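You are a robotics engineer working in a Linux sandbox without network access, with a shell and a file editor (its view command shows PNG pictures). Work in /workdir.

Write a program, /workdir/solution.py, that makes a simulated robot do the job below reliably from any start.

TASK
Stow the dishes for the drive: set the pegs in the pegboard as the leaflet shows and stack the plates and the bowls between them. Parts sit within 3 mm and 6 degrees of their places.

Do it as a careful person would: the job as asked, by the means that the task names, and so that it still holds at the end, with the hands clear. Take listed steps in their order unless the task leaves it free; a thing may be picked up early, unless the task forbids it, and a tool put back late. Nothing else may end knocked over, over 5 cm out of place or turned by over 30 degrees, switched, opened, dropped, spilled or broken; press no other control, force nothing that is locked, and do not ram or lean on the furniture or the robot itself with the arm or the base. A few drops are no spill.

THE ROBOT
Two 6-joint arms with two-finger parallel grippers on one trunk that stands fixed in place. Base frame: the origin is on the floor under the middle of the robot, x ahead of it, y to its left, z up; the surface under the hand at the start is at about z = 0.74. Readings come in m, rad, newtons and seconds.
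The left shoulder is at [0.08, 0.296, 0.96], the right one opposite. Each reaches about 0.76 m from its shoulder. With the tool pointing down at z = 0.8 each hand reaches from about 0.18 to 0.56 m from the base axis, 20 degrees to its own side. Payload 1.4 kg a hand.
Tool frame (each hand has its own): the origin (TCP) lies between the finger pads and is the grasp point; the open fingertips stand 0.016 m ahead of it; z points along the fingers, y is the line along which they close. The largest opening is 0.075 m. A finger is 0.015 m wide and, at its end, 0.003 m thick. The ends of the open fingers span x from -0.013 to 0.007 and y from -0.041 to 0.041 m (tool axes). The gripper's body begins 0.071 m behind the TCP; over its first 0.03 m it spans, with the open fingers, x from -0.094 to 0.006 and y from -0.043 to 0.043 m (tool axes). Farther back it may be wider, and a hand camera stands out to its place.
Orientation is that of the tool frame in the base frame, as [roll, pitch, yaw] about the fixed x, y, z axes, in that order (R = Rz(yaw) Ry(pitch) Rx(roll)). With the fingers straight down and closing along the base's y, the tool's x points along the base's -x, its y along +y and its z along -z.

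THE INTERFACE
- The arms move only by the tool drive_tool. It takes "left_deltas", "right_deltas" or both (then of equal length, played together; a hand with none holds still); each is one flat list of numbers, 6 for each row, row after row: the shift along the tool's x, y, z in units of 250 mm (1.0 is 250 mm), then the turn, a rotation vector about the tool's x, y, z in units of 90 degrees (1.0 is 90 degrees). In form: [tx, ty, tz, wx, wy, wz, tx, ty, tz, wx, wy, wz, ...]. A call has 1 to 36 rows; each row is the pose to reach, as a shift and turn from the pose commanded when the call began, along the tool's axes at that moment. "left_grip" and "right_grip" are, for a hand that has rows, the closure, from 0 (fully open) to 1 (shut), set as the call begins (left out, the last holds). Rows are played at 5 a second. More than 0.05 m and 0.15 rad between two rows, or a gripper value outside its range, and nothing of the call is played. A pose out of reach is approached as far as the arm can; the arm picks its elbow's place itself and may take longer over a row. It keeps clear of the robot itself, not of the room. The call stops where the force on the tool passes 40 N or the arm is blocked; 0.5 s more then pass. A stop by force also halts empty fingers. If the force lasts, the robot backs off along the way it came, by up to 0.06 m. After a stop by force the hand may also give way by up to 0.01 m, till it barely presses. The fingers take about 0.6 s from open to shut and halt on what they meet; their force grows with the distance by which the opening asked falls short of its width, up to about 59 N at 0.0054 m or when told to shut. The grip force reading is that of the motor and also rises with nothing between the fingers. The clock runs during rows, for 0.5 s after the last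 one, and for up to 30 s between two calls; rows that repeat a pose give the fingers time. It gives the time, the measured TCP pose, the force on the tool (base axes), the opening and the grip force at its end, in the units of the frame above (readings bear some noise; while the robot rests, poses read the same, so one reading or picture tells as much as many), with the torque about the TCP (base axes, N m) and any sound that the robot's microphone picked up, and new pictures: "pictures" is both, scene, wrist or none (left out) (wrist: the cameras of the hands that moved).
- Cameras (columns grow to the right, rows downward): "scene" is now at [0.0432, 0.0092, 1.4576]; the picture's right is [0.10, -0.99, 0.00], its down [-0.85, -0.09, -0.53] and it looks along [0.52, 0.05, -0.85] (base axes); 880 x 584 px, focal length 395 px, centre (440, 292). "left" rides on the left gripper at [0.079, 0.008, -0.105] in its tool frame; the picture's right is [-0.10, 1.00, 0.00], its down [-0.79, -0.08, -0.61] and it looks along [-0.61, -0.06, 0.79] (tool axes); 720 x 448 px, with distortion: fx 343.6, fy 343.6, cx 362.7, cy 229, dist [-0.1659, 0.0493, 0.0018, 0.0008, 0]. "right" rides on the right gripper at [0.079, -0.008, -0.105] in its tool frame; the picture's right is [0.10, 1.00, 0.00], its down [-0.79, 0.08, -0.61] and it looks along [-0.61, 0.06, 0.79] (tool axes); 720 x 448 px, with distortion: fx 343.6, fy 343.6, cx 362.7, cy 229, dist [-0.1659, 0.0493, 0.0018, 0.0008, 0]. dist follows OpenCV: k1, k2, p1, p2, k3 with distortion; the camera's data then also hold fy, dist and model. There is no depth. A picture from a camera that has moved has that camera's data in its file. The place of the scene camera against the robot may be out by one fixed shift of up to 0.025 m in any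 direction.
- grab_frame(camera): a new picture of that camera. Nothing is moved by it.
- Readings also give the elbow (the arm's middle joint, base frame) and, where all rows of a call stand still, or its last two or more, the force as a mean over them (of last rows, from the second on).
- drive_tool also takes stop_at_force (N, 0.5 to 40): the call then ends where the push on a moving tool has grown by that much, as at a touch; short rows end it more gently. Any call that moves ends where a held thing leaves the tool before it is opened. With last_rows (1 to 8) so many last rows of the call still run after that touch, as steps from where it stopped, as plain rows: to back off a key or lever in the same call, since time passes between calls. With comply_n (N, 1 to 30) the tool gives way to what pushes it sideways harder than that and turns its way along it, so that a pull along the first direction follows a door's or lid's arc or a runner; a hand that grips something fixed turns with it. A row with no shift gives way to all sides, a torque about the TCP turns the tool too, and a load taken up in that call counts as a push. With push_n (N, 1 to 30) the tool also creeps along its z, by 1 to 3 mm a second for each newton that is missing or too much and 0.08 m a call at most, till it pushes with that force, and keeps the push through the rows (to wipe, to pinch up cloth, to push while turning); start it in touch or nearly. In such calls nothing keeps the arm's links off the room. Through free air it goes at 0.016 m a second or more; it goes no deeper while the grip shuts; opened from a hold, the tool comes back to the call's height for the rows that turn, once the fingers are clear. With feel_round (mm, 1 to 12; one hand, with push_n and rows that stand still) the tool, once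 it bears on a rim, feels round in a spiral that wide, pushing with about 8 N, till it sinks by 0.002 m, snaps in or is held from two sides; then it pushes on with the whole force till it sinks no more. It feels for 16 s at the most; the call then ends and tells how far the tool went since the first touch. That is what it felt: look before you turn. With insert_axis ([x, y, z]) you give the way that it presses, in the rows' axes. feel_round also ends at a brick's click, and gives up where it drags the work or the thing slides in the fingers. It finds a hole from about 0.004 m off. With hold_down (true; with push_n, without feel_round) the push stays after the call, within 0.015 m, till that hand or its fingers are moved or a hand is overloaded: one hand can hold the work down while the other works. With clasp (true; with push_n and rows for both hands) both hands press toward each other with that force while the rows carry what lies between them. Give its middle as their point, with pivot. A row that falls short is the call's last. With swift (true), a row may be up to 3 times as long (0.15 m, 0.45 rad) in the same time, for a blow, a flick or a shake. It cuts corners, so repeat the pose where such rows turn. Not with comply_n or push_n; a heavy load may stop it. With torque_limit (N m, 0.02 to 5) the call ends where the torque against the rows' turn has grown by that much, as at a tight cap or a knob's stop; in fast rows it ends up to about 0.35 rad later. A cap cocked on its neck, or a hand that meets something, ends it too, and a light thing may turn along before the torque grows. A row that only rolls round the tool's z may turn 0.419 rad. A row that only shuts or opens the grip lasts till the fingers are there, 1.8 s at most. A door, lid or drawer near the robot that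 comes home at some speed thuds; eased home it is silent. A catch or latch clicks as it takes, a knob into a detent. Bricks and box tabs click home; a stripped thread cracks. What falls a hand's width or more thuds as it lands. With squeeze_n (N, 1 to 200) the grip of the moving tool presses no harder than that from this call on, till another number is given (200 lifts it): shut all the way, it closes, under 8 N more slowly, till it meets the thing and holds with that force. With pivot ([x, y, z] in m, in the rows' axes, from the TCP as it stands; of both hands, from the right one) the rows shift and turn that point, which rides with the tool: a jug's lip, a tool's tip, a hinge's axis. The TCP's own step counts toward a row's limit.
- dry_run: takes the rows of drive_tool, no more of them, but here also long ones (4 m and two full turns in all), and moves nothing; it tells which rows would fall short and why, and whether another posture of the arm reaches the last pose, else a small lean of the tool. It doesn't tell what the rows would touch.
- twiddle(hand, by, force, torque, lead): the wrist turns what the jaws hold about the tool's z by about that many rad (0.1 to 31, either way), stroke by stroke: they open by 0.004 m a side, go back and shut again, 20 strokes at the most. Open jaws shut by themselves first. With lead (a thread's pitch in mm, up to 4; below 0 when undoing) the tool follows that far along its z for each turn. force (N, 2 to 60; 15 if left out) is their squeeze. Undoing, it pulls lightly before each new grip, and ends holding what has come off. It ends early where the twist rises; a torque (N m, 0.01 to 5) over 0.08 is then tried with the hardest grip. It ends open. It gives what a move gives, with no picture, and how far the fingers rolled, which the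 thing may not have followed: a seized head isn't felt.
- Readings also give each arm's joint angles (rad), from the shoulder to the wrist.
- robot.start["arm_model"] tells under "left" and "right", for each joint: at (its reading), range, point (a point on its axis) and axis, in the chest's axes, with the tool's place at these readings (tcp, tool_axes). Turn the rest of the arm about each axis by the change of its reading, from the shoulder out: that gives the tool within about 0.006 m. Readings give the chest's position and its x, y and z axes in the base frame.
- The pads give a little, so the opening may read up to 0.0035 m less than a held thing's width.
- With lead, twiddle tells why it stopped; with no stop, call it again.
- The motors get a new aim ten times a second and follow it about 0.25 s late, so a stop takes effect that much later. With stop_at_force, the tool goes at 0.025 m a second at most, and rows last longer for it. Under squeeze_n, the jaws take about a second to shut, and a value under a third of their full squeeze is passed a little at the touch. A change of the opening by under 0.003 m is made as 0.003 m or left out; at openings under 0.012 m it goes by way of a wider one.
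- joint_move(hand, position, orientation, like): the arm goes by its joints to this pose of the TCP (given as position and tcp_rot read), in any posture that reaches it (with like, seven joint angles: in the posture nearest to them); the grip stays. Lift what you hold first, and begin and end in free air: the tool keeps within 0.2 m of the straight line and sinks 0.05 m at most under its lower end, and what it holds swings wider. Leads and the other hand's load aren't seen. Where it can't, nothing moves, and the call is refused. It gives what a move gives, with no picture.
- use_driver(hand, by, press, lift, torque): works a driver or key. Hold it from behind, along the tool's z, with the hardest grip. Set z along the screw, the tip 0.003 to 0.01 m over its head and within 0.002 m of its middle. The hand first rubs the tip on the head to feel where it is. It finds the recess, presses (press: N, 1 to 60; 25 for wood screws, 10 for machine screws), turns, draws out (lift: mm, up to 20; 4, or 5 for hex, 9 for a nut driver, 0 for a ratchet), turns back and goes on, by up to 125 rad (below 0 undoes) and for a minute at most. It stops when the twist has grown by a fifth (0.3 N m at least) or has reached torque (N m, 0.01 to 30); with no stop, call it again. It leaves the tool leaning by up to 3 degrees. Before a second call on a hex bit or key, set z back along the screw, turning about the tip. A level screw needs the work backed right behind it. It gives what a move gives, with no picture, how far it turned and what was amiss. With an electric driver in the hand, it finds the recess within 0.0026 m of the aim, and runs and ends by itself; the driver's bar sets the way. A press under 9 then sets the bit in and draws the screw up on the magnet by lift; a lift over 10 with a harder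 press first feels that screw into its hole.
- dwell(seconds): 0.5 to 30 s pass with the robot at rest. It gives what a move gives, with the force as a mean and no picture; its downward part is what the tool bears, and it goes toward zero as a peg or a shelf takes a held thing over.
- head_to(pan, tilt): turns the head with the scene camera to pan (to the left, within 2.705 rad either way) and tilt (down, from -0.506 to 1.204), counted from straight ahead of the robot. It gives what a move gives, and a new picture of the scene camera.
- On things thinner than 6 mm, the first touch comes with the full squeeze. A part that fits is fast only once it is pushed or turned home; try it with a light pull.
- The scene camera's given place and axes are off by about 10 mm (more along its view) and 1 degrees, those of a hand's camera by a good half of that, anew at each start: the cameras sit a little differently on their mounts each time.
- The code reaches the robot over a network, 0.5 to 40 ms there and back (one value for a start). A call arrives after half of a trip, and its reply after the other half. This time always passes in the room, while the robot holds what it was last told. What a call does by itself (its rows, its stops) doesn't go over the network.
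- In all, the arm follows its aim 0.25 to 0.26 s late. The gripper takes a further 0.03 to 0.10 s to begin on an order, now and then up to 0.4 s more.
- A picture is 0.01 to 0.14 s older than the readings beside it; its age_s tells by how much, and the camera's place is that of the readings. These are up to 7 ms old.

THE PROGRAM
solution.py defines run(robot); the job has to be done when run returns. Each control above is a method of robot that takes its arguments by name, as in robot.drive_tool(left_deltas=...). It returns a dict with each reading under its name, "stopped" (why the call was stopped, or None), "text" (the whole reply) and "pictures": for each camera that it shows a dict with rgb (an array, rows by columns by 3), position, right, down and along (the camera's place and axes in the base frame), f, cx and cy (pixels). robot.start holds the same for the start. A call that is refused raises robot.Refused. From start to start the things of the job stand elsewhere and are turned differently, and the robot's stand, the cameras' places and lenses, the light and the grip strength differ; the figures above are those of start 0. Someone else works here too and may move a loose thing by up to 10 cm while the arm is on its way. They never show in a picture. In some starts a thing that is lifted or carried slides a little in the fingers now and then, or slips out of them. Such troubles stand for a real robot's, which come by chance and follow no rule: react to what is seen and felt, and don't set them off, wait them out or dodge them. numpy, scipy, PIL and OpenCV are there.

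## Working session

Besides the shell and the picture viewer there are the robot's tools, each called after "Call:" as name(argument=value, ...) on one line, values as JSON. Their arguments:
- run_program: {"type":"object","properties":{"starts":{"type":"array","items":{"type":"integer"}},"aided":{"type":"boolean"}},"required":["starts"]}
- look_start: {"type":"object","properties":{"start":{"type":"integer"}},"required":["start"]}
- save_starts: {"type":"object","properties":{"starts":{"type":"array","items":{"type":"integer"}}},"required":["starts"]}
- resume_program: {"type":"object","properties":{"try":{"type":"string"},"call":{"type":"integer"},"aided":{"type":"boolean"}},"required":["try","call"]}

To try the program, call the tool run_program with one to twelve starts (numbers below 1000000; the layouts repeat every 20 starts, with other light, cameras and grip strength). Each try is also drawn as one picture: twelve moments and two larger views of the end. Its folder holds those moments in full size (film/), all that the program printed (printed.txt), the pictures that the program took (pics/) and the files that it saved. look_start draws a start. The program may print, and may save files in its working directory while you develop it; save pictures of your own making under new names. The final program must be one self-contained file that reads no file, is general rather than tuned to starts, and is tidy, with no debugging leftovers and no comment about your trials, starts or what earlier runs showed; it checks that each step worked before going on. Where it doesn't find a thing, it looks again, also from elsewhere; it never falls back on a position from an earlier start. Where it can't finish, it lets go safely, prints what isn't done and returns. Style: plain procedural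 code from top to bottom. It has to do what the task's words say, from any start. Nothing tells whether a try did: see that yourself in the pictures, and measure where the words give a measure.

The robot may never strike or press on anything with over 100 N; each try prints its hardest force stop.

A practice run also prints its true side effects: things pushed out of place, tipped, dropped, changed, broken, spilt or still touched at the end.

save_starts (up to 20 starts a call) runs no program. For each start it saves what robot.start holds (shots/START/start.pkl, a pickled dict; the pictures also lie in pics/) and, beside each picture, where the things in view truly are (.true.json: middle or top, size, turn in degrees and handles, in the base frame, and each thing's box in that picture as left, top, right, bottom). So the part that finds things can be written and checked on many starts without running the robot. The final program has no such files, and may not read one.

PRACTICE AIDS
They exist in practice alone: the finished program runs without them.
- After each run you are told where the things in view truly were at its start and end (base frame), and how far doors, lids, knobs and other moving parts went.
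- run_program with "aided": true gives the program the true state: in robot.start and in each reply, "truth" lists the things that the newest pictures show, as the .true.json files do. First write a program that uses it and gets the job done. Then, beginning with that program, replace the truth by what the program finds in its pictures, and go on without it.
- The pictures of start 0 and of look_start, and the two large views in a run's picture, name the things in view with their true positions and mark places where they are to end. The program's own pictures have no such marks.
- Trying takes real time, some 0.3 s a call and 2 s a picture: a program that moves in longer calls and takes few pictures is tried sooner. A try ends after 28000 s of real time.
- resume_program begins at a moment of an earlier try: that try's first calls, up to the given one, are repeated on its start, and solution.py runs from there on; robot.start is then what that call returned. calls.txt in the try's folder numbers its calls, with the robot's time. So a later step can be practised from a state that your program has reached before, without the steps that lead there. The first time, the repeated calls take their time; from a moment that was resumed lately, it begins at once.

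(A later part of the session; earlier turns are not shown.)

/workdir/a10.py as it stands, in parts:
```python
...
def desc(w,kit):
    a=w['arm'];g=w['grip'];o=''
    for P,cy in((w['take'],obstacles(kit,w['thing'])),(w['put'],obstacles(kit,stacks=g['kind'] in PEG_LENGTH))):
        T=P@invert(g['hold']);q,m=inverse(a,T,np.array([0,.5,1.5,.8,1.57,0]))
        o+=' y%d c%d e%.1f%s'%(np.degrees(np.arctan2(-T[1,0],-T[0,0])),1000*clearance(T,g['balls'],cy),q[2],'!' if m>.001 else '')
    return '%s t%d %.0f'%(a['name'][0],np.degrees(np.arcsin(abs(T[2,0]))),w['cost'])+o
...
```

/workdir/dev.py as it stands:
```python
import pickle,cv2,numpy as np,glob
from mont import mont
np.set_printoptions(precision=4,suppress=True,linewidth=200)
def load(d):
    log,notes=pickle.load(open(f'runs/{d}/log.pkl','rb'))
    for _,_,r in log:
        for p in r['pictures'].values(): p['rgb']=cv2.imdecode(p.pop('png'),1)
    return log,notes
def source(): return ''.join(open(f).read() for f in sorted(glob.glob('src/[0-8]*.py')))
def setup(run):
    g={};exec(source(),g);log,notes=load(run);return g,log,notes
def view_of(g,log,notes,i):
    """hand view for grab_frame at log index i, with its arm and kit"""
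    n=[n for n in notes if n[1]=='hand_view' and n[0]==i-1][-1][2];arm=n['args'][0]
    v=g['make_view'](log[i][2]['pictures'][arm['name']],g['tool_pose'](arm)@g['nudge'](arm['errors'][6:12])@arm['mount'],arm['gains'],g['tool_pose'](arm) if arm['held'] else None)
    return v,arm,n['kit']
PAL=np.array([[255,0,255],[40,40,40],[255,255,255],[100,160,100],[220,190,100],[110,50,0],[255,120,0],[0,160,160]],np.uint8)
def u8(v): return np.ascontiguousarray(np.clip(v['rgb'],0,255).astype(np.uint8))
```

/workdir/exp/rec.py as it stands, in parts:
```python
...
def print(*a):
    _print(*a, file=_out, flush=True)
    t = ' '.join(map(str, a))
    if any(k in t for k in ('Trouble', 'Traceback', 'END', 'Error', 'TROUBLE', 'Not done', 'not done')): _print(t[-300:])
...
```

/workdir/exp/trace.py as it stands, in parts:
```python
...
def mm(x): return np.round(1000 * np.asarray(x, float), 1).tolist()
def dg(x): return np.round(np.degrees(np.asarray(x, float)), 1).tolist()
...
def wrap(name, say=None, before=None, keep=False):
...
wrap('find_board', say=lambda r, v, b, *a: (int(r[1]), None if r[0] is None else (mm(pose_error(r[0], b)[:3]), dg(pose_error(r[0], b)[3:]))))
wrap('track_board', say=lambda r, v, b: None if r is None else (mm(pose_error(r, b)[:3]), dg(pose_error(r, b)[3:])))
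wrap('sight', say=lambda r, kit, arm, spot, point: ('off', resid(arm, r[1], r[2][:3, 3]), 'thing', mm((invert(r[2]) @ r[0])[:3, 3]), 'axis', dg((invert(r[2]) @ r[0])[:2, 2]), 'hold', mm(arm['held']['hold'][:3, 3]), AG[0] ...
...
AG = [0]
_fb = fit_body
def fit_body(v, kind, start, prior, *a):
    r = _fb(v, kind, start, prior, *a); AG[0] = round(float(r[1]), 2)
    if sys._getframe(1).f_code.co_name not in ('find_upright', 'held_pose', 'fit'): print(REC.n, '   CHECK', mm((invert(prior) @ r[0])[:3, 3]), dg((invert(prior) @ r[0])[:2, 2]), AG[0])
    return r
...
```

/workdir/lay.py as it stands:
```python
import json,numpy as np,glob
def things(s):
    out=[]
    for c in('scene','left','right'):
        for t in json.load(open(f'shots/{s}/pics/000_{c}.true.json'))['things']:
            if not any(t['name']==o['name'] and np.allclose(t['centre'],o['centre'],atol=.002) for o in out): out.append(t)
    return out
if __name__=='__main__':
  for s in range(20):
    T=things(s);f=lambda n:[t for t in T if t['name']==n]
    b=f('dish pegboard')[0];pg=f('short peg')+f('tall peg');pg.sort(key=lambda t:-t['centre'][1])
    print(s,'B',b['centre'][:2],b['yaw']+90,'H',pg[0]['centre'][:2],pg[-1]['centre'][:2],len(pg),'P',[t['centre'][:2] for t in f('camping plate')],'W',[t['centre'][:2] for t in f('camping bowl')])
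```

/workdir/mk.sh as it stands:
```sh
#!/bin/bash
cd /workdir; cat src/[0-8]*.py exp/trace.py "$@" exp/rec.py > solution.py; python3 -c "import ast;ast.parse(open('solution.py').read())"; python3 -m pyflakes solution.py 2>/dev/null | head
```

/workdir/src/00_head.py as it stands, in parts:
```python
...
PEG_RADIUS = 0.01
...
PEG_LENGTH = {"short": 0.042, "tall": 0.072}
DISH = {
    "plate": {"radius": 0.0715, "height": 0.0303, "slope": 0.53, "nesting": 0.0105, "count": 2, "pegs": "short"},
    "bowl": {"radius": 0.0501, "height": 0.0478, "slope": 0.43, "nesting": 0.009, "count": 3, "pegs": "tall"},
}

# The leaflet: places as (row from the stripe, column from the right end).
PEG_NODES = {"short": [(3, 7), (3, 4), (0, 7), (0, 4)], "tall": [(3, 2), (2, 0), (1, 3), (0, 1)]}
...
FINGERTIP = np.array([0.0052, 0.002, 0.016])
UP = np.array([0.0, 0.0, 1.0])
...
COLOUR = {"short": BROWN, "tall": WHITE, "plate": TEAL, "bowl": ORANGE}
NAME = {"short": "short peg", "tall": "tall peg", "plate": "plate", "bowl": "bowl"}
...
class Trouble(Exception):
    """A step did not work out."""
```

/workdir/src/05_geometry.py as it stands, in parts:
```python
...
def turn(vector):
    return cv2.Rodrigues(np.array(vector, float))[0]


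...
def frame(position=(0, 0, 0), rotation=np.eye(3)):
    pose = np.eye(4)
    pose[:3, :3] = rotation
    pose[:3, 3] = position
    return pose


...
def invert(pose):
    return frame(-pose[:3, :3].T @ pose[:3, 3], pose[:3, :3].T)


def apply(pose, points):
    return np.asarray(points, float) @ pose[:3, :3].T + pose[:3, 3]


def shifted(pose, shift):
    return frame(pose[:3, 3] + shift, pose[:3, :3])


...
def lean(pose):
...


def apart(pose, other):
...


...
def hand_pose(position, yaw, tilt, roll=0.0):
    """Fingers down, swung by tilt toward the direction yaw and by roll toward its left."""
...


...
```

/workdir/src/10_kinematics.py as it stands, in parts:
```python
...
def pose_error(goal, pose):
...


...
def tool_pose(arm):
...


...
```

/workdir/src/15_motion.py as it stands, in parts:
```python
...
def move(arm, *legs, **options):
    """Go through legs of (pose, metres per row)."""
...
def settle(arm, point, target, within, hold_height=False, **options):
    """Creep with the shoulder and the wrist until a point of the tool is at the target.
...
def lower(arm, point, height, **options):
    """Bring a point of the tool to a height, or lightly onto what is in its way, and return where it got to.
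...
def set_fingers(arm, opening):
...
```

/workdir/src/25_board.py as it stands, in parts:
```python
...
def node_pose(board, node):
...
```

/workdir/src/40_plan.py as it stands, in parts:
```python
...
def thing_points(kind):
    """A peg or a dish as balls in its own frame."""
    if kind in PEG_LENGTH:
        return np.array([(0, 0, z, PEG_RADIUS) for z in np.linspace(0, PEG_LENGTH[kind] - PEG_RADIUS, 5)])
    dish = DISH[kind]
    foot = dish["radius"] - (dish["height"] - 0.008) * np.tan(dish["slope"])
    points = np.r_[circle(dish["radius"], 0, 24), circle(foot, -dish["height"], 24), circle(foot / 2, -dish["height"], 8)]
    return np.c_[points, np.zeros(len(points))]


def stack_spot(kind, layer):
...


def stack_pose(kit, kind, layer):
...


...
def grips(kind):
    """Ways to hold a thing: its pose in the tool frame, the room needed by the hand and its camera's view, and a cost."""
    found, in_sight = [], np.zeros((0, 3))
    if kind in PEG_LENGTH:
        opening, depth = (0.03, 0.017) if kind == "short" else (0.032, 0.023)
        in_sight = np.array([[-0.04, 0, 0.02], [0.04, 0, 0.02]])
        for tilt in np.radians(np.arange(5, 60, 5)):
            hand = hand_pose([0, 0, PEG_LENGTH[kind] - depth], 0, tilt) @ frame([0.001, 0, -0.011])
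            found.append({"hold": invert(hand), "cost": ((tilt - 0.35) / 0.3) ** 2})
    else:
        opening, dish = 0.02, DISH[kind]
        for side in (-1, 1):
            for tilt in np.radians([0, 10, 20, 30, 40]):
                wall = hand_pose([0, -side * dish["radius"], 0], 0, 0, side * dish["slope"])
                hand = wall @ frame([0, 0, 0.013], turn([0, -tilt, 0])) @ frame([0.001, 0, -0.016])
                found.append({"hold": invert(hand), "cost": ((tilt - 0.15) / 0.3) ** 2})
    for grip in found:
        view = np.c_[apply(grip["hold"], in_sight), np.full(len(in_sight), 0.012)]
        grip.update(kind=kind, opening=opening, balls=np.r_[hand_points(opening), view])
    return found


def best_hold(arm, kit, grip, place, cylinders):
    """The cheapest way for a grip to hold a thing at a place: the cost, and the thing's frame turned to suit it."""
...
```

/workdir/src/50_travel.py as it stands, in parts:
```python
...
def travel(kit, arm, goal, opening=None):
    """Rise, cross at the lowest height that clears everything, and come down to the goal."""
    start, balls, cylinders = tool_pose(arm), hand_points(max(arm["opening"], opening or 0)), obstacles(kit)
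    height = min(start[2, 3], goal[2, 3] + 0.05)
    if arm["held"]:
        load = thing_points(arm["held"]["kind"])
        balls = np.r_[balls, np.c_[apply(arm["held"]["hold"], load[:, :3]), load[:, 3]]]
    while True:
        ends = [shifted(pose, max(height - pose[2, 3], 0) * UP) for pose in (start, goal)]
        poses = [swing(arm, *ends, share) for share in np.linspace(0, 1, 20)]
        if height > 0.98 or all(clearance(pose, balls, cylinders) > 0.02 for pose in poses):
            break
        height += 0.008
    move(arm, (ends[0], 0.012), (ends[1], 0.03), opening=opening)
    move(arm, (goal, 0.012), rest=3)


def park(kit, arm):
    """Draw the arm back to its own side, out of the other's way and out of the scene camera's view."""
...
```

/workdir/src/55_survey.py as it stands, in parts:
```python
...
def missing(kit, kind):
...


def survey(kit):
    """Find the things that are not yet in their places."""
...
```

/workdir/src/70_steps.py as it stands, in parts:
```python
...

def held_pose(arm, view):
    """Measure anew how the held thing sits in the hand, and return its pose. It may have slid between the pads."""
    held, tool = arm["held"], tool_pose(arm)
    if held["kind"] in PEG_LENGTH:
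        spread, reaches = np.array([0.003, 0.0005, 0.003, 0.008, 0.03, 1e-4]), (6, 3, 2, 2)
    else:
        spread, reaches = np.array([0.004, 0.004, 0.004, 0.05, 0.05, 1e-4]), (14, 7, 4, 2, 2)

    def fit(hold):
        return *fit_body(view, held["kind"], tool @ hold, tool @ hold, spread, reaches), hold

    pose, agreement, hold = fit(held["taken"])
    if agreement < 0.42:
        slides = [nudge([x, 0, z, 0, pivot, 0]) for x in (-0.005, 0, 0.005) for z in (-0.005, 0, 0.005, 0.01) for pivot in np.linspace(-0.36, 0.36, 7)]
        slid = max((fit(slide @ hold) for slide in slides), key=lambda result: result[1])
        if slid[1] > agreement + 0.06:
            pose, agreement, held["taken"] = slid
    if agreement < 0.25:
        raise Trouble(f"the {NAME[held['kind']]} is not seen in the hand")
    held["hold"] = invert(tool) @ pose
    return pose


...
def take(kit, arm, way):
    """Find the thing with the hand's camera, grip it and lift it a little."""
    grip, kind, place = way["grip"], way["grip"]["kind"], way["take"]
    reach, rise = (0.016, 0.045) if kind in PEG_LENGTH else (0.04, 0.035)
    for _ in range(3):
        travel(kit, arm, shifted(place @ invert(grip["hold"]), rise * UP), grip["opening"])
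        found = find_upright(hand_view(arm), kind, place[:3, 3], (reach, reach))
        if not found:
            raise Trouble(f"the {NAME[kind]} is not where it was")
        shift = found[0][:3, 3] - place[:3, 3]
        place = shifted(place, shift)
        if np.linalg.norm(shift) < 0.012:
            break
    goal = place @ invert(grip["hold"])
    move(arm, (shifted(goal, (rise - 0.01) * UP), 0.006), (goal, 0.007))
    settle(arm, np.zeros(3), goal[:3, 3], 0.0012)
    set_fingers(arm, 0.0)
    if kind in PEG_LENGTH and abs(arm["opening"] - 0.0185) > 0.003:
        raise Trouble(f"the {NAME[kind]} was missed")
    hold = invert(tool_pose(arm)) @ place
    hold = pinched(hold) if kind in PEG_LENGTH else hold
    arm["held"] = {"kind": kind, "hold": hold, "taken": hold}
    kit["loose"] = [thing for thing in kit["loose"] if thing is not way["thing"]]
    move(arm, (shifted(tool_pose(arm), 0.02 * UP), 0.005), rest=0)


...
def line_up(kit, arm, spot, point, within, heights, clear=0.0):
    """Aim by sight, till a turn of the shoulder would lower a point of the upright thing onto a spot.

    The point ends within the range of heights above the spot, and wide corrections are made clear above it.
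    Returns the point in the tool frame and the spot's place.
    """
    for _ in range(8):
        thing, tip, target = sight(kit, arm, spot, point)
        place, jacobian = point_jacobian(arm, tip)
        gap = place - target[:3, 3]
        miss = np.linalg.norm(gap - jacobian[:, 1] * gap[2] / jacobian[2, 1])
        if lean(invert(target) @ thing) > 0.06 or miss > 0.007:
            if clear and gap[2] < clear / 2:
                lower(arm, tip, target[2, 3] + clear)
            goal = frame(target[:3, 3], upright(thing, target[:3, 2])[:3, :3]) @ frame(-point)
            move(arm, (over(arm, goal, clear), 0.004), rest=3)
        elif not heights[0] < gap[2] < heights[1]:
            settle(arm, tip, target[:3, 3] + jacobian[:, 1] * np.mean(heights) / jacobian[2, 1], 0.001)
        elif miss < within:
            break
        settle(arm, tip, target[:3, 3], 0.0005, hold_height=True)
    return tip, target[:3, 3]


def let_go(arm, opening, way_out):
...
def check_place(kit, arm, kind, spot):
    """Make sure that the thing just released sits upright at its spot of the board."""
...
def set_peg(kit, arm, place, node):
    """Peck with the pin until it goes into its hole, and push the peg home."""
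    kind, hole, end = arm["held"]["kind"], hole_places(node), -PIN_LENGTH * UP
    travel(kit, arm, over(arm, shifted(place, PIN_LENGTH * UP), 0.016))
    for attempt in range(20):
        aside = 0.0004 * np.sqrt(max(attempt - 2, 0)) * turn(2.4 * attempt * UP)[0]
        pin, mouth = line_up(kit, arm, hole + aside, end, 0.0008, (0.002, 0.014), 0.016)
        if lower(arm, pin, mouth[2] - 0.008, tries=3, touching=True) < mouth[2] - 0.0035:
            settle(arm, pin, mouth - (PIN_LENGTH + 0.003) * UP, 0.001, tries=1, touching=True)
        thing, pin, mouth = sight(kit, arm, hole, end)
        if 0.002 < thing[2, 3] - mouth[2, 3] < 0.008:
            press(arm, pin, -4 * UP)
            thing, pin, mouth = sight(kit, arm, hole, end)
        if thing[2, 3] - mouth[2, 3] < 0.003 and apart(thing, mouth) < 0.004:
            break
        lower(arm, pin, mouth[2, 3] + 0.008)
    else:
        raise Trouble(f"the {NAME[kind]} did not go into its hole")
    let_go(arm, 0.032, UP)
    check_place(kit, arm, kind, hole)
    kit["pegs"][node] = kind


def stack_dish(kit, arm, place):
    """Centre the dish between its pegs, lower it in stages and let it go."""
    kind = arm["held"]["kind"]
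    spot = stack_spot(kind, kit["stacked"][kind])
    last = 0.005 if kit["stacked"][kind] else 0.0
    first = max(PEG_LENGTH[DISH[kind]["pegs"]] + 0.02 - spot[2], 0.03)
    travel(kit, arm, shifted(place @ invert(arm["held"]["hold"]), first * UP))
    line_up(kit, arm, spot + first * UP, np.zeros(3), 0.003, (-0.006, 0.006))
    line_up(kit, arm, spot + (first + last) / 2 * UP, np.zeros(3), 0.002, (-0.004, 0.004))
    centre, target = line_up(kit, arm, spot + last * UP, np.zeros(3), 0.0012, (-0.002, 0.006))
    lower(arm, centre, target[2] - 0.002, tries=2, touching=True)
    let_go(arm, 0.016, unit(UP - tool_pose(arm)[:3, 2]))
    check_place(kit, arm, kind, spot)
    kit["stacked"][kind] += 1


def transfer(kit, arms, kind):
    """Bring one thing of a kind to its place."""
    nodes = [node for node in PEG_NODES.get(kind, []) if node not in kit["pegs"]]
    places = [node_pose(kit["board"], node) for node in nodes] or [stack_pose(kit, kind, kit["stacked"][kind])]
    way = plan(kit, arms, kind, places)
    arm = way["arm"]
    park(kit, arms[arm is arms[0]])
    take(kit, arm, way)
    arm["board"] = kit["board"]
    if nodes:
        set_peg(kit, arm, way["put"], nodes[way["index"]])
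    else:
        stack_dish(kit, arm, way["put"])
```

View /workdir/tmp/a.png

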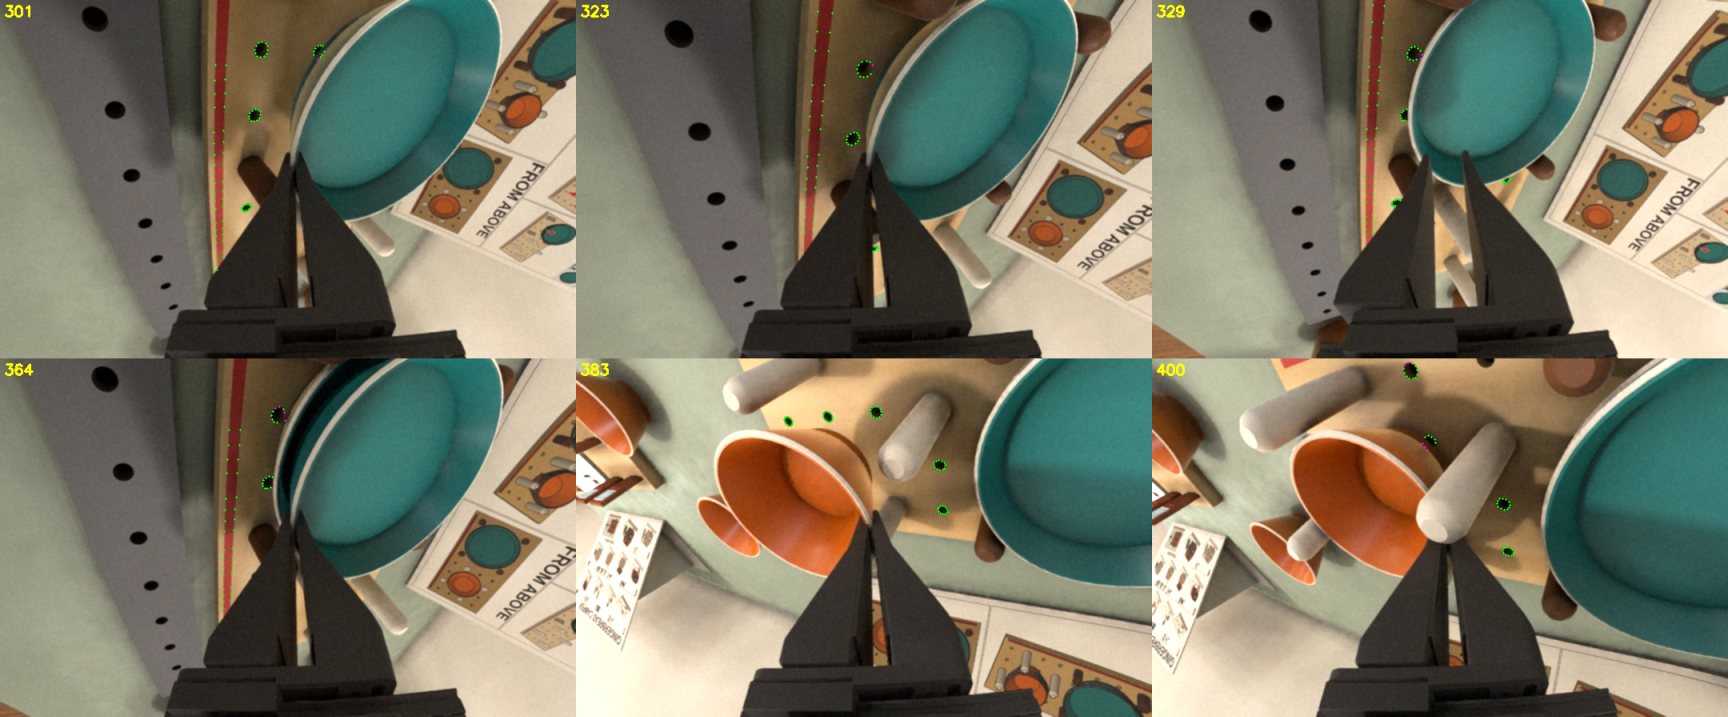

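```bash
cd /workdir && cat > ed.py <<'EOF'
def sub(f,a,b):
    f='src/'+[x for x in __import__('os').listdir('src') if x.startswith(f)][0]
    s=open(f).read();assert s.count(a)==1,(f,a,s.count(a));open(f,'w').write(s.replace(a,b))
def fn(f,name,new):
    """replace a whole top-level function"""
    import re
    f='src/'+[x for x in __import__('os').listdir('src') if x.startswith(f)][0]
    s=open(f).read();m=re.search(r'^def %s\(.*?(?=^\S|\Z)'%name,s,re.S|re.M);assert m,(f,name)
    m=re.compile(r'^def %s\([^\n]*\n(?:(?: [^\n]*)?\n)*'%name,re.M).search(s)
    open(f,'w').write(s[:m.start()]+(new.strip('\n')+'\n\n\n' if new else '')+s[m.end():])
EOF
python3 - <<'EOF'
from ed import *
sub('00','''    "plate": {"radius": 0.0715, "height": 0.0303, "slope": 0.53, "nesting": 0.0105, "count": 2, "pegs": "short"},
    "bowl": {"radius": 0.0501, "height": 0.0478, "slope": 0.43, "nesting": 0.009, "count": 3, "pegs": "tall"},
}
''','''    "plate": {"radius": 0.0715, "height": 0.0303, "nesting": 0.0095, "count": 2, "pegs": "short"},
    "bowl": {"radius": 0.0501, "height": 0.0478, "nesting": 0.009, "count": 3, "pegs": "tall"},
}
WALL_SLOPE = 0.44
''')
sub('40','np.tan(dish["slope"])','np.tan(WALL_SLOPE)')
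fn('40','obstacles','''
def standing(kit):
    """All that stands about, as things with a kind and a pose."""
    things = kit["loose"] + [{"kind": kind, "pose": node_pose(kit["board"], node)} for node, kind in kit["pegs"].items()]
    return things + [{"kind": kind, "pose": stack_pose(kit, kind, count - 1)} for kind, count in kit["stacked"].items() if count]


def obstacles(things):
    """Things as upright cylinders (x, y, radius, top)."""
    cylinders = [(0, 0, 0, 0)]
    for thing in things:
        kind, pose = thing["kind"], thing["pose"]
        if kind in PEG_LENGTH:
            ends = apply(pose, [[0, 0, 0.005], [0, 0, PEG_LENGTH[kind] - 0.014]])
            cylinders += [(x, y, PEG_RADIUS, z + PEG_RADIUS) for x, y, z in ends]
        else:
            cylinders.append((*pose[:2, 3], DISH[kind]["radius"], pose[2, 3] + DISH[kind]["radius"] * np.sin(lean(pose))))
    return np.array(cylinders)
''')
sub('40','''        opening, dish = 0.02, DISH[kind]
        for side in (-1, 1):
            for tilt in np.radians([0, 10, 20, 30, 40]):
                wall = hand_pose([0, -side * dish["radius"], 0], 0, 0, side * dish["slope"])
                hand = wall @ frame([0, 0, 0.013], turn([0, -tilt, 0])) @ frame([0.001, 0, -0.016])
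''','''        opening = 0.034
        for side in (-1, 1):
            for tilt in np.radians([0, 10, 20, 30, 40]):
                wall = hand_pose([0, -side * DISH[kind]["radius"], 0], 0, 0, side * WALL_SLOPE)
                hand = wall @ frame([0.005, 0, 0.011], turn([0, -tilt, 0])) @ frame(-FINGERTIP * [1, 0, 1])
''')
fn('40','plan','''
def ways_to_put(kit, arm, grip, places):
    """The best hold at each of the places, with those before it already filled."""
    things = [thing for thing in standing(kit) if all(apart(thing["pose"], place) > 0.01 for place in places)]
    things += [{"kind": grip["kind"], "pose": place} for place in places]
    return [best_hold(arm, kit, grip, place, obstacles(things[:p - len(places)])) for p, place in enumerate(places)]


def plan(kit, arms, kind, places):
    """Share the loose things of a kind among the places, and return the first transfer."""
    things, ways = [thing for thing in kit["loose"] if thing["kind"] == kind], {}
    others = [obstacles(other for other in standing(kit) if other is not thing) for thing in things]
    for arm in arms:
        for grip in grips(kind):
            takes = [best_hold(arm, kit, grip, thing["pose"], cylinders) for thing, cylinders in zip(things, others)]
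            for p, (put_cost, put) in enumerate(ways_to_put(kit, arm, grip, places)):
                for t, (take_cost, take) in enumerate(takes):
                    cost = min(grip["cost"] + take_cost + put_cost + 0.5 * arm["parked"], 100)
                    if (t, p) not in ways or cost < ways[t, p]["cost"]:
                        ways[t, p] = {"cost": cost, "arm": arm, "grip": grip, "thing": things[t], "take": take, "put": put, "index": p}
    orders = permutations(range(max(len(things), len(places))))
    shares = [[ways[t, p] for p, t in enumerate(order) if (t, p) in ways] for order in orders]
    share = [way for way in min(shares, key=lambda share: sum(way["cost"] for way in share)) if way["cost"] < 100]
    if not share:
        raise Trouble(f"no {NAME[kind]} was found within reach")
    return share[0]


def plan_put(kit, arm, places):
    """Where and how to put the thing that the arm already holds."""
    options = [ways_to_put(kit, arm, arm["held"], [place])[0] for place in places]
    index = int(np.argmin([cost for cost, _ in options]))
    if options[index][1] is None:
        raise Trouble(f"the {NAME[arm['held']['kind']]} cannot be brought to its place")
    return {"arm": arm, "put": options[index][1], "index": index}
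''')
sub('50','obstacles(kit)','obstacles(standing(kit))')
sub('70','''    if kind in PEG_LENGTH and abs(arm["opening"] - 0.0185) > 0.003:
        raise''','''    if not gripping(arm, kind):
        raise''')
sub('70','''    arm["held"] = {"kind": kind, "hold": hold, "taken": hold}''','''    arm["held"] = {**grip, "hold": hold, "taken": hold, "origin": place}''')
sub('70','''def held_pose(''','''def gripping(arm, kind):
    """Whether the shut fingers stand as far apart as the thing is thick."""
    return abs(arm["opening"] - 0.0185) < 0.003 if kind in PEG_LENGTH else 0.0005 < arm["opening"] < 0.006


def held_pose(''')
sub('70','''    held, tool = arm["held"], tool_pose(arm)
''','''    held, tool = arm["held"], tool_pose(arm)
    if not gripping(arm, held["kind"]):
        raise Trouble(f"the {NAME[held['kind']]} slipped from the fingers")
''')
sub('70','''        settle(arm, tip, target[:3, 3], 0.0005, hold_height=True)
    return''','''        settle(arm, tip, target[:3, 3], 0.0005, hold_height=True)
    if miss > within + 0.003:
        raise Trouble(f"the {NAME[arm['held']['kind']]} could not be lined up")
    return''')
fn('70','let_go','''
def let_go(arm):
    """Open the fingers and draw them off: upward from a peg, and along the wall from a dish."""
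    held = arm["held"]
    set_fingers(arm, held["opening"])
    arm["held"], pose = None, tool_pose(arm)
    pose = shifted(pose, 0.02 * (UP if held["kind"] in PEG_LENGTH else -pose[:3, 2]))
    move(arm, (pose, 0.005), (shifted(pose, 0.015 * UP), 0.01), rest=3)
''')
sub('70','let_go(arm, 0.032, UP)','let_go(arm)')
sub('40','''        opening, depth = (0.03, 0.017) if kind == "short" else (0.032, 0.023)''','''        opening, depth = (0.031, 0.017) if kind == "short" else (0.032, 0.023)''')
fn('70','stack_dish','''
def stack_dish(kit, arm, place):
    """Centre the dish between its pegs, lower it in stages and let it go.

    A dish that goes into another is let go just where the outer finger can still open over the lower rim.
    """
    kind = arm["held"]["kind"]
    spot = stack_spot(kind, kit["stacked"][kind])
    last = 0.006 if kit["stacked"][kind] else 0.0
    first = max(PEG_LENGTH[DISH[kind]["pegs"]] + 0.02 - spot[2], 0.03)
    travel(kit, arm, shifted(place @ invert(arm["held"]["hold"]), first * UP))
    line_up(kit, arm, spot + first * UP, np.zeros(3), 0.003, (-0.006, 0.006))
    line_up(kit, arm, spot + (first + last) / 2 * UP, np.zeros(3), 0.002, (-0.004, 0.004))
    centre, target = line_up(kit, arm, spot + last * UP, np.zeros(3), 0.001, (-0.001, 0.004))
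    if not last:
        lower(arm, centre, target[2] - 0.002, tries=2, touching=True)
    let_go(arm)
    check_place(kit, arm, kind, spot)
    kit["stacked"][kind] += 1
''')
fn('70','transfer','''
def transfer(kit, arms, kind):
    """Bring one thing of a kind to its place."""
    nodes = [node for node in PEG_NODES.get(kind, []) if node not in kit["pegs"]]
    places = [node_pose(kit["board"], node) for node in nodes] or [stack_pose(kit, kind, kit["stacked"][kind])]
    holders = [arm for arm in arms if arm["held"]]
    way = plan_put(kit, holders[0], places) if holders else plan(kit, arms, kind, places)
    arm = way["arm"]
    park(kit, arms[arm is arms[0]])
    if not holders:
        take(kit, arm, way)
    arm["board"] = kit["board"]
    if nodes:
        set_peg(kit, arm, way["put"], nodes[way["index"]])
    else:
        stack_dish(kit, arm, way["put"])
''')
fn('80','work','''
def recover(kit, arms):
    """Draw back, keeping hold of what is still in the fingers, and see where things are."""
    for arm in arms:
        if arm["held"] and not gripping(arm, arm["held"]["kind"]):
            arm["held"] = None
        if not arm["held"] and arm["opening"] < 0.025:
            set_fingers(arm, 0.034)
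        park(kit, arm)
    survey(kit)


def work(kit, arms):
    troubles = 0
    for kind in COLOUR:
        while missing(kit, kind):
            try:
                transfer(kit, arms, kind)
            except Trouble as trouble:
                print("Trouble:", trouble)
                troubles += 1
                if troubles > 3:
                    raise
                recover(kit, arms)
    for arm in arms:
        park(kit, arm)
    survey(kit)
''')
EOF
sed -i 's/obstacles(kit,w\[.thing.\])/obstacles([t for t in standing(kit) if t is not w["thing"]])/; s/obstacles(kit,stacks=g\[.kind.\] in PEG_LENGTH)/obstacles([t for t in standing(kit) if apart(t["pose"],w["put"])>.01])/' a10.py
(python3 a10.py 0 1 2 3 5 6 7 > tmp/p1.txt & python3 a10.py 9 10 11 13 14 15 16 17 > tmp/p2.txt; wait; cat tmp/p1.txt tmp/p2.txt | grep -v '^[0-9]')
```

```text
start 0
   l t25 2 y0 c2 e2.4 y1 c40 e1.3 | l t29 1 y-45 c3 e2.3 y-17 c61 e1.3 | l t10 0 y-45 c6 e2.0 y-8 c41 e1.6 | l t25 2 y0 c2 e1.7 y-17 c11 e1.9
   l t35 1 y-36 c7 e2.3 y-26 c41 e1.2 | r t35 1 y44 c28 e2.0 y27 c35 e1.3 | l t20 0 y-45 c32 e1.5 y-8 c11 e1.4 | l t20 0 y-18 c52 e2.3 y-35 c28 e1.4
   l t9 1 y-31 c11 e1.4 y-75 c13 e2.1 | l t9 1 y-40 c64 e2.5 y-75 c14 e2.0
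   r t18 1 y62 c31 e1.5 y90 c10 e1.4 | r t18 1 y53 c33 e1.9 y90 c11 e1.4 | r t18 1 y71 c160 e2.5 y90 c11 e1.3
start 1
   l t39 1 y-45 c6 e2.4 y-19 c34 e1.3 | r t45 4 y44 c2 e2.3 y25 c76 e1.2 | l t35 1 y-54 c6 e2.0 y-19 c35 e1.9 | r t25 2 y-9 c2 e2.3 y35 c11 e1.3
   r t39 1 y36 c9 e2.5 y17 c50 e1.3 | r t25 0 y44 c69 e1.6 y17 c36 e1.3 | r t29 0 y36 c61 e2.2 y26 c27 e1.4 | r t20 0 y9 c55 e2.3 y25 c39 e1.6
   l t9 1 y-49 c35 e1.5 y-77 c13 e1.5 | l t9 1 y-67 c122 e2.5 y-77 c14 e1.4
   r t9 1 y31 c14 e1.4 y66 c9 e1.5 | r t9 1 y-40 c39 e1.8 y-23 c12 e1.4 | r t9 1 y-67 c227 e2.7 y-23 c15 e1.4
start 2
   l t25 1 y0 c2 e2.4 y-3 c61 e1.4 | l t25 2 y0 c2 e1.9 y-21 c59 e1.3 | l t10 1 y45 c6 e2.2 y-3 c27 e1.7 | l t35 1 y-45 c5 e2.5 y-21 c21 e2.2
   l t29 0 y-45 c28 e2.0 y-30 c49 e1.2 | r t29 0 y44 c6 e1.8 y33 c13 e1.4 | l t14 0 y-18 c54 e2.2 y-12 c11 e1.4 | r t20 0 y54 c41 e1.3 y42 c31 e1.3
   l t9 2 y-31 c31 e1.7 y-79 c13 e2.2 | l t9 2 y103 c184 e2.8 y28 c10 e1.8
   r t9 1 y-22 c31 e1.8 y-16 c6 e1.4 | r t9 1 y-22 c37 e2.5 y-16 c6 e1.4 | r t18 1 y53 c168 e2.5 y86 c11 e1.5
start 3
   l t35 1 y-54 c5 e2.3 y-25 c51 e1.2 | r t45 4 y0 c2 e2.6 y28 c69 e1.3 | l t14 1 y-54 c4 e1.6 y-25 c52 e1.4 | l t29 1 y-54 c4 e1.9 y-52 c11 e1.4
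   r t39 1 y26 c7 e2.5 y19 c50 e1.3 | r t25 0 y44 c50 e1.6 y11 c32 e1.3 | r t25 0 y36 c61 e2.1 y28 c27 e1.3 | r t20 0 y18 c49 e2.3 y20 c45 e1.6
   l t9 1 y-67 c125 e2.6 y-74 c13 e1.4 | l t18 2 y-62 c28 e1.3 y-78 c19 e1.6
   r t9 1 y-40 c14 e1.5 y-20 c6 e1.4 | r t9 1 y31 c41 e1.8 y60 c12 e1.4 | r t9 1 y-67 c207 e2.7 y-20 c15 e1.4
start 5
   l t50 4 y-18 c5 e2.4 y2 c42 e1.2 | l t50 3 y-18 c6 e2.5 y-6 c42 e1.2 | l t25 1 y-9 c3 e2.0 y1 c33 e1.3 | l t25 1 y-9 c3 e1.8 y-16 c18 e1.4
   l t55 4 y-18 c6 e2.4 y-16 c32 e1.3 | l t50 3 y-36 c11 e2.2 y-25 c27 e1.3 | l t35 1 y-9 c61 e2.2 y-16 c11 e1.3 | l t29 0 y-27 c93 e2.0 y-25 c22 e1.3
   l t9 2 y85 c182 e2.1 y69 c13 e1.6 | l t18 3 y89 c48 e1.3 y64 c6 e1.7
   l t9 2 y-4 c33 e1.3 y51 c6 e1.4 | l t26 4 y-103 c9 e1.1 y-65 c7 e1.4 | r t35 6 y55 c161 e2.0 y93 c5 e1.1
start 6
   l t45 3 y-18 c5 e2.2 y-13 c45 e1.3 | l t50 3 y-18 c6 e2.6 y-22 c46 e1.2 | l t20 1 y-54 c2 e1.8 y-13 c49 e1.4 | l t25 2 y0 c2 e1.2 y-31 c10 e1.3
   r t50 3 y36 c10 e2.3 y22 c41 e1.2 | r t35 1 y26 c83 e2.2 y22 c37 e1.3 | l t35 1 y-27 c70 e2.2 y-22 c5 e1.2 | r t25 0 y44 c54 e1.6 y22 c39 e1.4
   l t9 1 y-40 c104 e2.3 y-80 c13 e1.6 | l t9 1 y-49 c16 e1.3 y-80 c14 e1.6
   r t9 1 y49 c20 e1.6 y81 c14 e1.3 | r t9 1 y40 c81 e1.4 y81 c14 e1.3 | r t9 1 y67 c176 e2.6 y81 c14 e1.3
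start 7
   l t29 1 y-45 c3 e2.4 y0 c41 e1.5 | l t29 2 y0 c2 e1.9 y-19 c65 e1.4 | l t5 1 y45 c6 e2.2 y0 c54 e1.5 | l t10 0 y-45 c6 e2.1 y-19 c43 e1.5
   l t35 1 y-36 c7 e2.4 y-19 c47 e1.3 | l t35 1 y-45 c28 e2.0 y-28 c25 e1.3 | l t14 0 y-9 c64 e2.2 y-10 c11 e1.3 | l t20 0 y-36 c103 e2.0 y-37 c28 e1.5
   l t9 1 y85 c181 e2.7 y30 c10 e1.8 | l t18 2 y-35 c6 e1.4 y-72 c6 e2.2
   r t18 1 y71 c37 e2.0 y88 c10 e1.4 | r t18 1 y53 c52 e2.1 y88 c11 e1.4 | l t18 2 y-107 c172 e1.7 y-54 c10 e1.4
start 9
   l t29 1 y-45 c4 e2.5 y-19 c61 e1.3 | r t39 3 y18 c1 e2.6 y25 c66 e1.3 | l t14 0 y-45 c4 e1.9 y-28 c64 e1.6 | l t29 1 y-45 c4 e2.1 y-46 c7 e1.6
   r t35 1 y36 c6 e2.4 y25 c49 e1.4 | r t20 0 y54 c71 e1.5 y17 c33 e1.3 | r t25 0 y26 c57 e2.3 y25 c27 e1.4 | r t20 0 y45 c68 e2.0 y25 c39 e1.7
   l t9 1 y-49 c32 e1.7 y-77 c13 e1.6 | l t9 2 y-13 c52 e2.1 y-77 c14 e1.6
   r t9 1 y49 c13 e1.7 y66 c9 e1.6 | r t9 1 y31 c22 e2.2 y66 c16 e1.6 | r t9 1 y58 c73 e2.4 y66 c20 e1.6
start 10
   l t55 6 y-18 c6 e2.4 y-12 c40 e1.1 | l t55 16 y-9 c5 e2.4 y-21 c53 e0.6 | l t29 2 y-9 c2 e1.5 y-12 c14 e1.3 | l t39 2 y-27 c4 e2.1 y-30 c6 e1.2
   r t55 9 y36 c8 e2.0 y14 c39 e0.9 | l t55 6 y-45 c40 e2.0 y-3 c5 e1.1 | r t45 2 y44 c69 e1.7 y24 c30 e1.2 | no tall peg was found within reach
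   l t18 2 y-35 c20 e2.0 y-74 c18 e1.2 | l t26 4 y-67 c80 e1.2 y-70 c6 e1.4
   r t35 6 y55 c14 e1.3 y88 c7 e1.1 | r t35 6 y64 c196 e2.5 y88 c13 e1.1 | r t35 6 y46 c136 e1.7 y88 c19 e1.1
start 11
   l t29 1 y-54 c4 e2.1 y-14 c37 e1.4 | l t39 2 y-36 c5 e2.6 y-23 c62 e1.4 | l t14 0 y-54 c5 e1.9 y-14 c60 e1.7 | r t29 2 y0 c3 e2.3 y48 c8 e1.4
   r t39 2 y36 c9 e2.4 y30 c49 e1.2 | r t29 0 y53 c54 e1.6 y22 c45 e1.4 | r t29 0 y44 c62 e2.1 y30 c27 e1.3 | r t20 0 y26 c42 e2.3 y30 c39 e1.5
   l t9 1 y-40 c24 e1.5 y-72 c13 e1.7 | l t9 2 y-22 c50 e2.2 y-72 c14 e1.7
   r t9 1 y49 c14 e1.4 y71 c9 e1.3 | r t9 1 y31 c52 e2.0 y71 c16 e1.3 | r t9 2 y4 c226 e2.2 y-18 c15 e1.4
start 13
   l t20 1 y-54 c2 e2.2 y-10 c61 e1.5 | l t35 1 y-45 c5 e2.4 y-28 c34 e1.7 | l t10 2 y45 c5 e2.2 y-10 c27 e1.9 | r t24 2 y0 c2 e2.1 y53 c9 e1.3
   l t29 0 y-45 c6 e2.2 y-28 c49 e1.3 | r t20 0 y45 c36 e1.9 y25 c39 e1.4 | r t25 0 y36 c18 e2.3 y44 c27 e1.3 | l t20 0 y-18 c34 e2.3 y-46 c31 e1.5
   l t9 1 y-40 c29 e2.0 y-77 c13 e2.2 | l t9 2 y13 c32 e2.1 y-77 c14 e2.2
   r t9 1 y49 c22 e1.5 y75 c15 e1.5 | r t9 1 y49 c20 e2.5 y75 c20 e1.5 | l t9 1 y-13 c34 e1.3 y-5 c14 e1.3
start 14
   l t35 2 y-45 c4 e2.4 y-1 c49 e1.3 | l t39 2 y-36 c8 e2.7 y-19 c69 e1.3 | l t10 1 y-36 c4 e2.0 y-1 c58 e1.4 | l t25 3 y-45 c0 e1.9 y-19 c17 e1.6
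   l t45 2 y-36 c9 e2.5 y-19 c26 e1.2 | r t39 2 y63 c59 e1.3 y25 c35 e1.3 | l t25 0 y-36 c37 e2.0 y-19 c5 e1.3 | l t25 0 y-45 c12 e1.7 y-28 c27 e1.3
   l t9 1 y58 c16 e1.5 y30 c10 e1.5 | l t9 1 y85 c222 e2.4 y30 c10 e1.5
   r t18 2 y-26 c42 e2.5 y-27 c12 e1.3 | r t18 2 y-44 c62 e1.3 y-27 c16 e1.3 | r t18 2 y53 c173 e2.3 y88 c11 e1.2
start 15
   l t35 1 y-54 c5 e2.6 y-16 c50 e1.8 | l t29 1 y-54 c4 e2.2 y-25 c49 e1.3 | l t14 0 y-54 c4 e2.0 y-25 c41 e1.9 | r t29 2 y0 c2 e2.4 y55 c7 e1.7
   r t29 0 y44 c6 e2.3 y28 c49 e1.3 | r t14 0 y18 c78 e2.3 y20 c43 e1.3 | r t20 0 y54 c39 e1.4 y38 c27 e1.4 | r t20 0 y45 c45 e2.0 y28 c39 e1.8
   l t9 1 y-49 c6 e1.5 y-74 c13 e1.9 | l t9 2 y-13 c35 e2.2 y-74 c14 e1.9
   r t9 1 y58 c46 e2.3 y69 c9 e1.7 | r t9 1 y-40 c68 e1.7 y-20 c12 e1.8 | r t9 1 y49 c161 e2.6 y69 c20 e1.7
start 16
   l t29 1 y-54 c3 e1.8 y-23 c35 e1.2 | r t39 2 y45 c6 e2.2 y30 c53 e1.2 | l t29 1 y-54 c4 e2.2 y-23 c26 e1.9 | r t25 2 y0 c2 e2.3 y30 c14 e1.5
   r t35 1 y36 c6 e2.4 y22 c50 e1.2 | r t25 0 y36 c44 e2.1 y13 c43 e1.3 | r t25 0 y18 c32 e2.3 y30 c27 e1.4 | r t20 0 y45 c34 e1.5 y22 c45 e1.6
   l t9 1 y-49 c29 e1.4 y-72 c13 e1.4 | l t9 1 y-67 c121 e2.6 y-72 c14 e1.4
   r t9 1 y-40 c33 e1.3 y-27 c9 e1.6 | r t9 1 y49 c75 e2.4 y62 c12 e1.5 | r t9 1 y31 c98 e1.9 y62 c14 e1.5
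start 17
   l t25 3 y-45 c0 e2.0 y-9 c95 e1.2 | l t29 2 y-45 c2 e2.5 y-18 c79 e1.3 | l t10 2 y54 c5 e2.4 y-9 c58 e1.5 | l t10 0 y-36 c5 e2.2 y-18 c51 e1.5
   l t35 1 y-36 c8 e2.4 y-27 c47 e1.3 | r t35 1 y63 c67 e1.4 y27 c35 e1.5 | l t20 0 y-45 c6 e1.6 y-18 c11 e1.4 | l t20 0 y-45 c85 e2.0 y-36 c27 e1.5
   l t9 2 y85 c24 e2.0 y22 c10 e1.6 | l t9 2 y103 c211 e2.9 y22 c10 e1.6
   r t18 1 y62 c12 e1.6 y80 c10 e1.4 | r t18 1 y80 c137 e2.5 y80 c11 e1.4 | r t18 1 y44 c105 e1.8 y80 c11 e1.4
```

```bash
cd /workdir && python3 - <<'EOF'
s=open('exp/trace.py').read()
s=s.replace("wrap('track_board', say=lambda r, v, b: None if r is None else (mm(pose_error(r, b)[:3]), dg(pose_error(r, b)[3:])))","wrap('track_board', say=lambda r, v, b: (mm(pose_error(r, b)[:3]), dg(pose_error(r, b)[3:])))\nwrap('recover', before=lambda *a: '', keep=True)")
s=s.replace("if sys._getframe(1).f_code.co_name not in ('find_upright', 'held_pose', 'fit'):","if sys._getframe(1).f_code.co_name == 'check_place':")
s=s.replace("r = _fb(v, kind, start, prior, *a); AG[0] = round(float(r[1]), 2)","r = _fb(v, kind, start, prior, *a); AG[0] = round(float(r[1]), 2) if kind != 'board' else AG[0]")
open('exp/trace.py','w').write(s)
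EOF
./mk.sh
```

```text
(no output)
```

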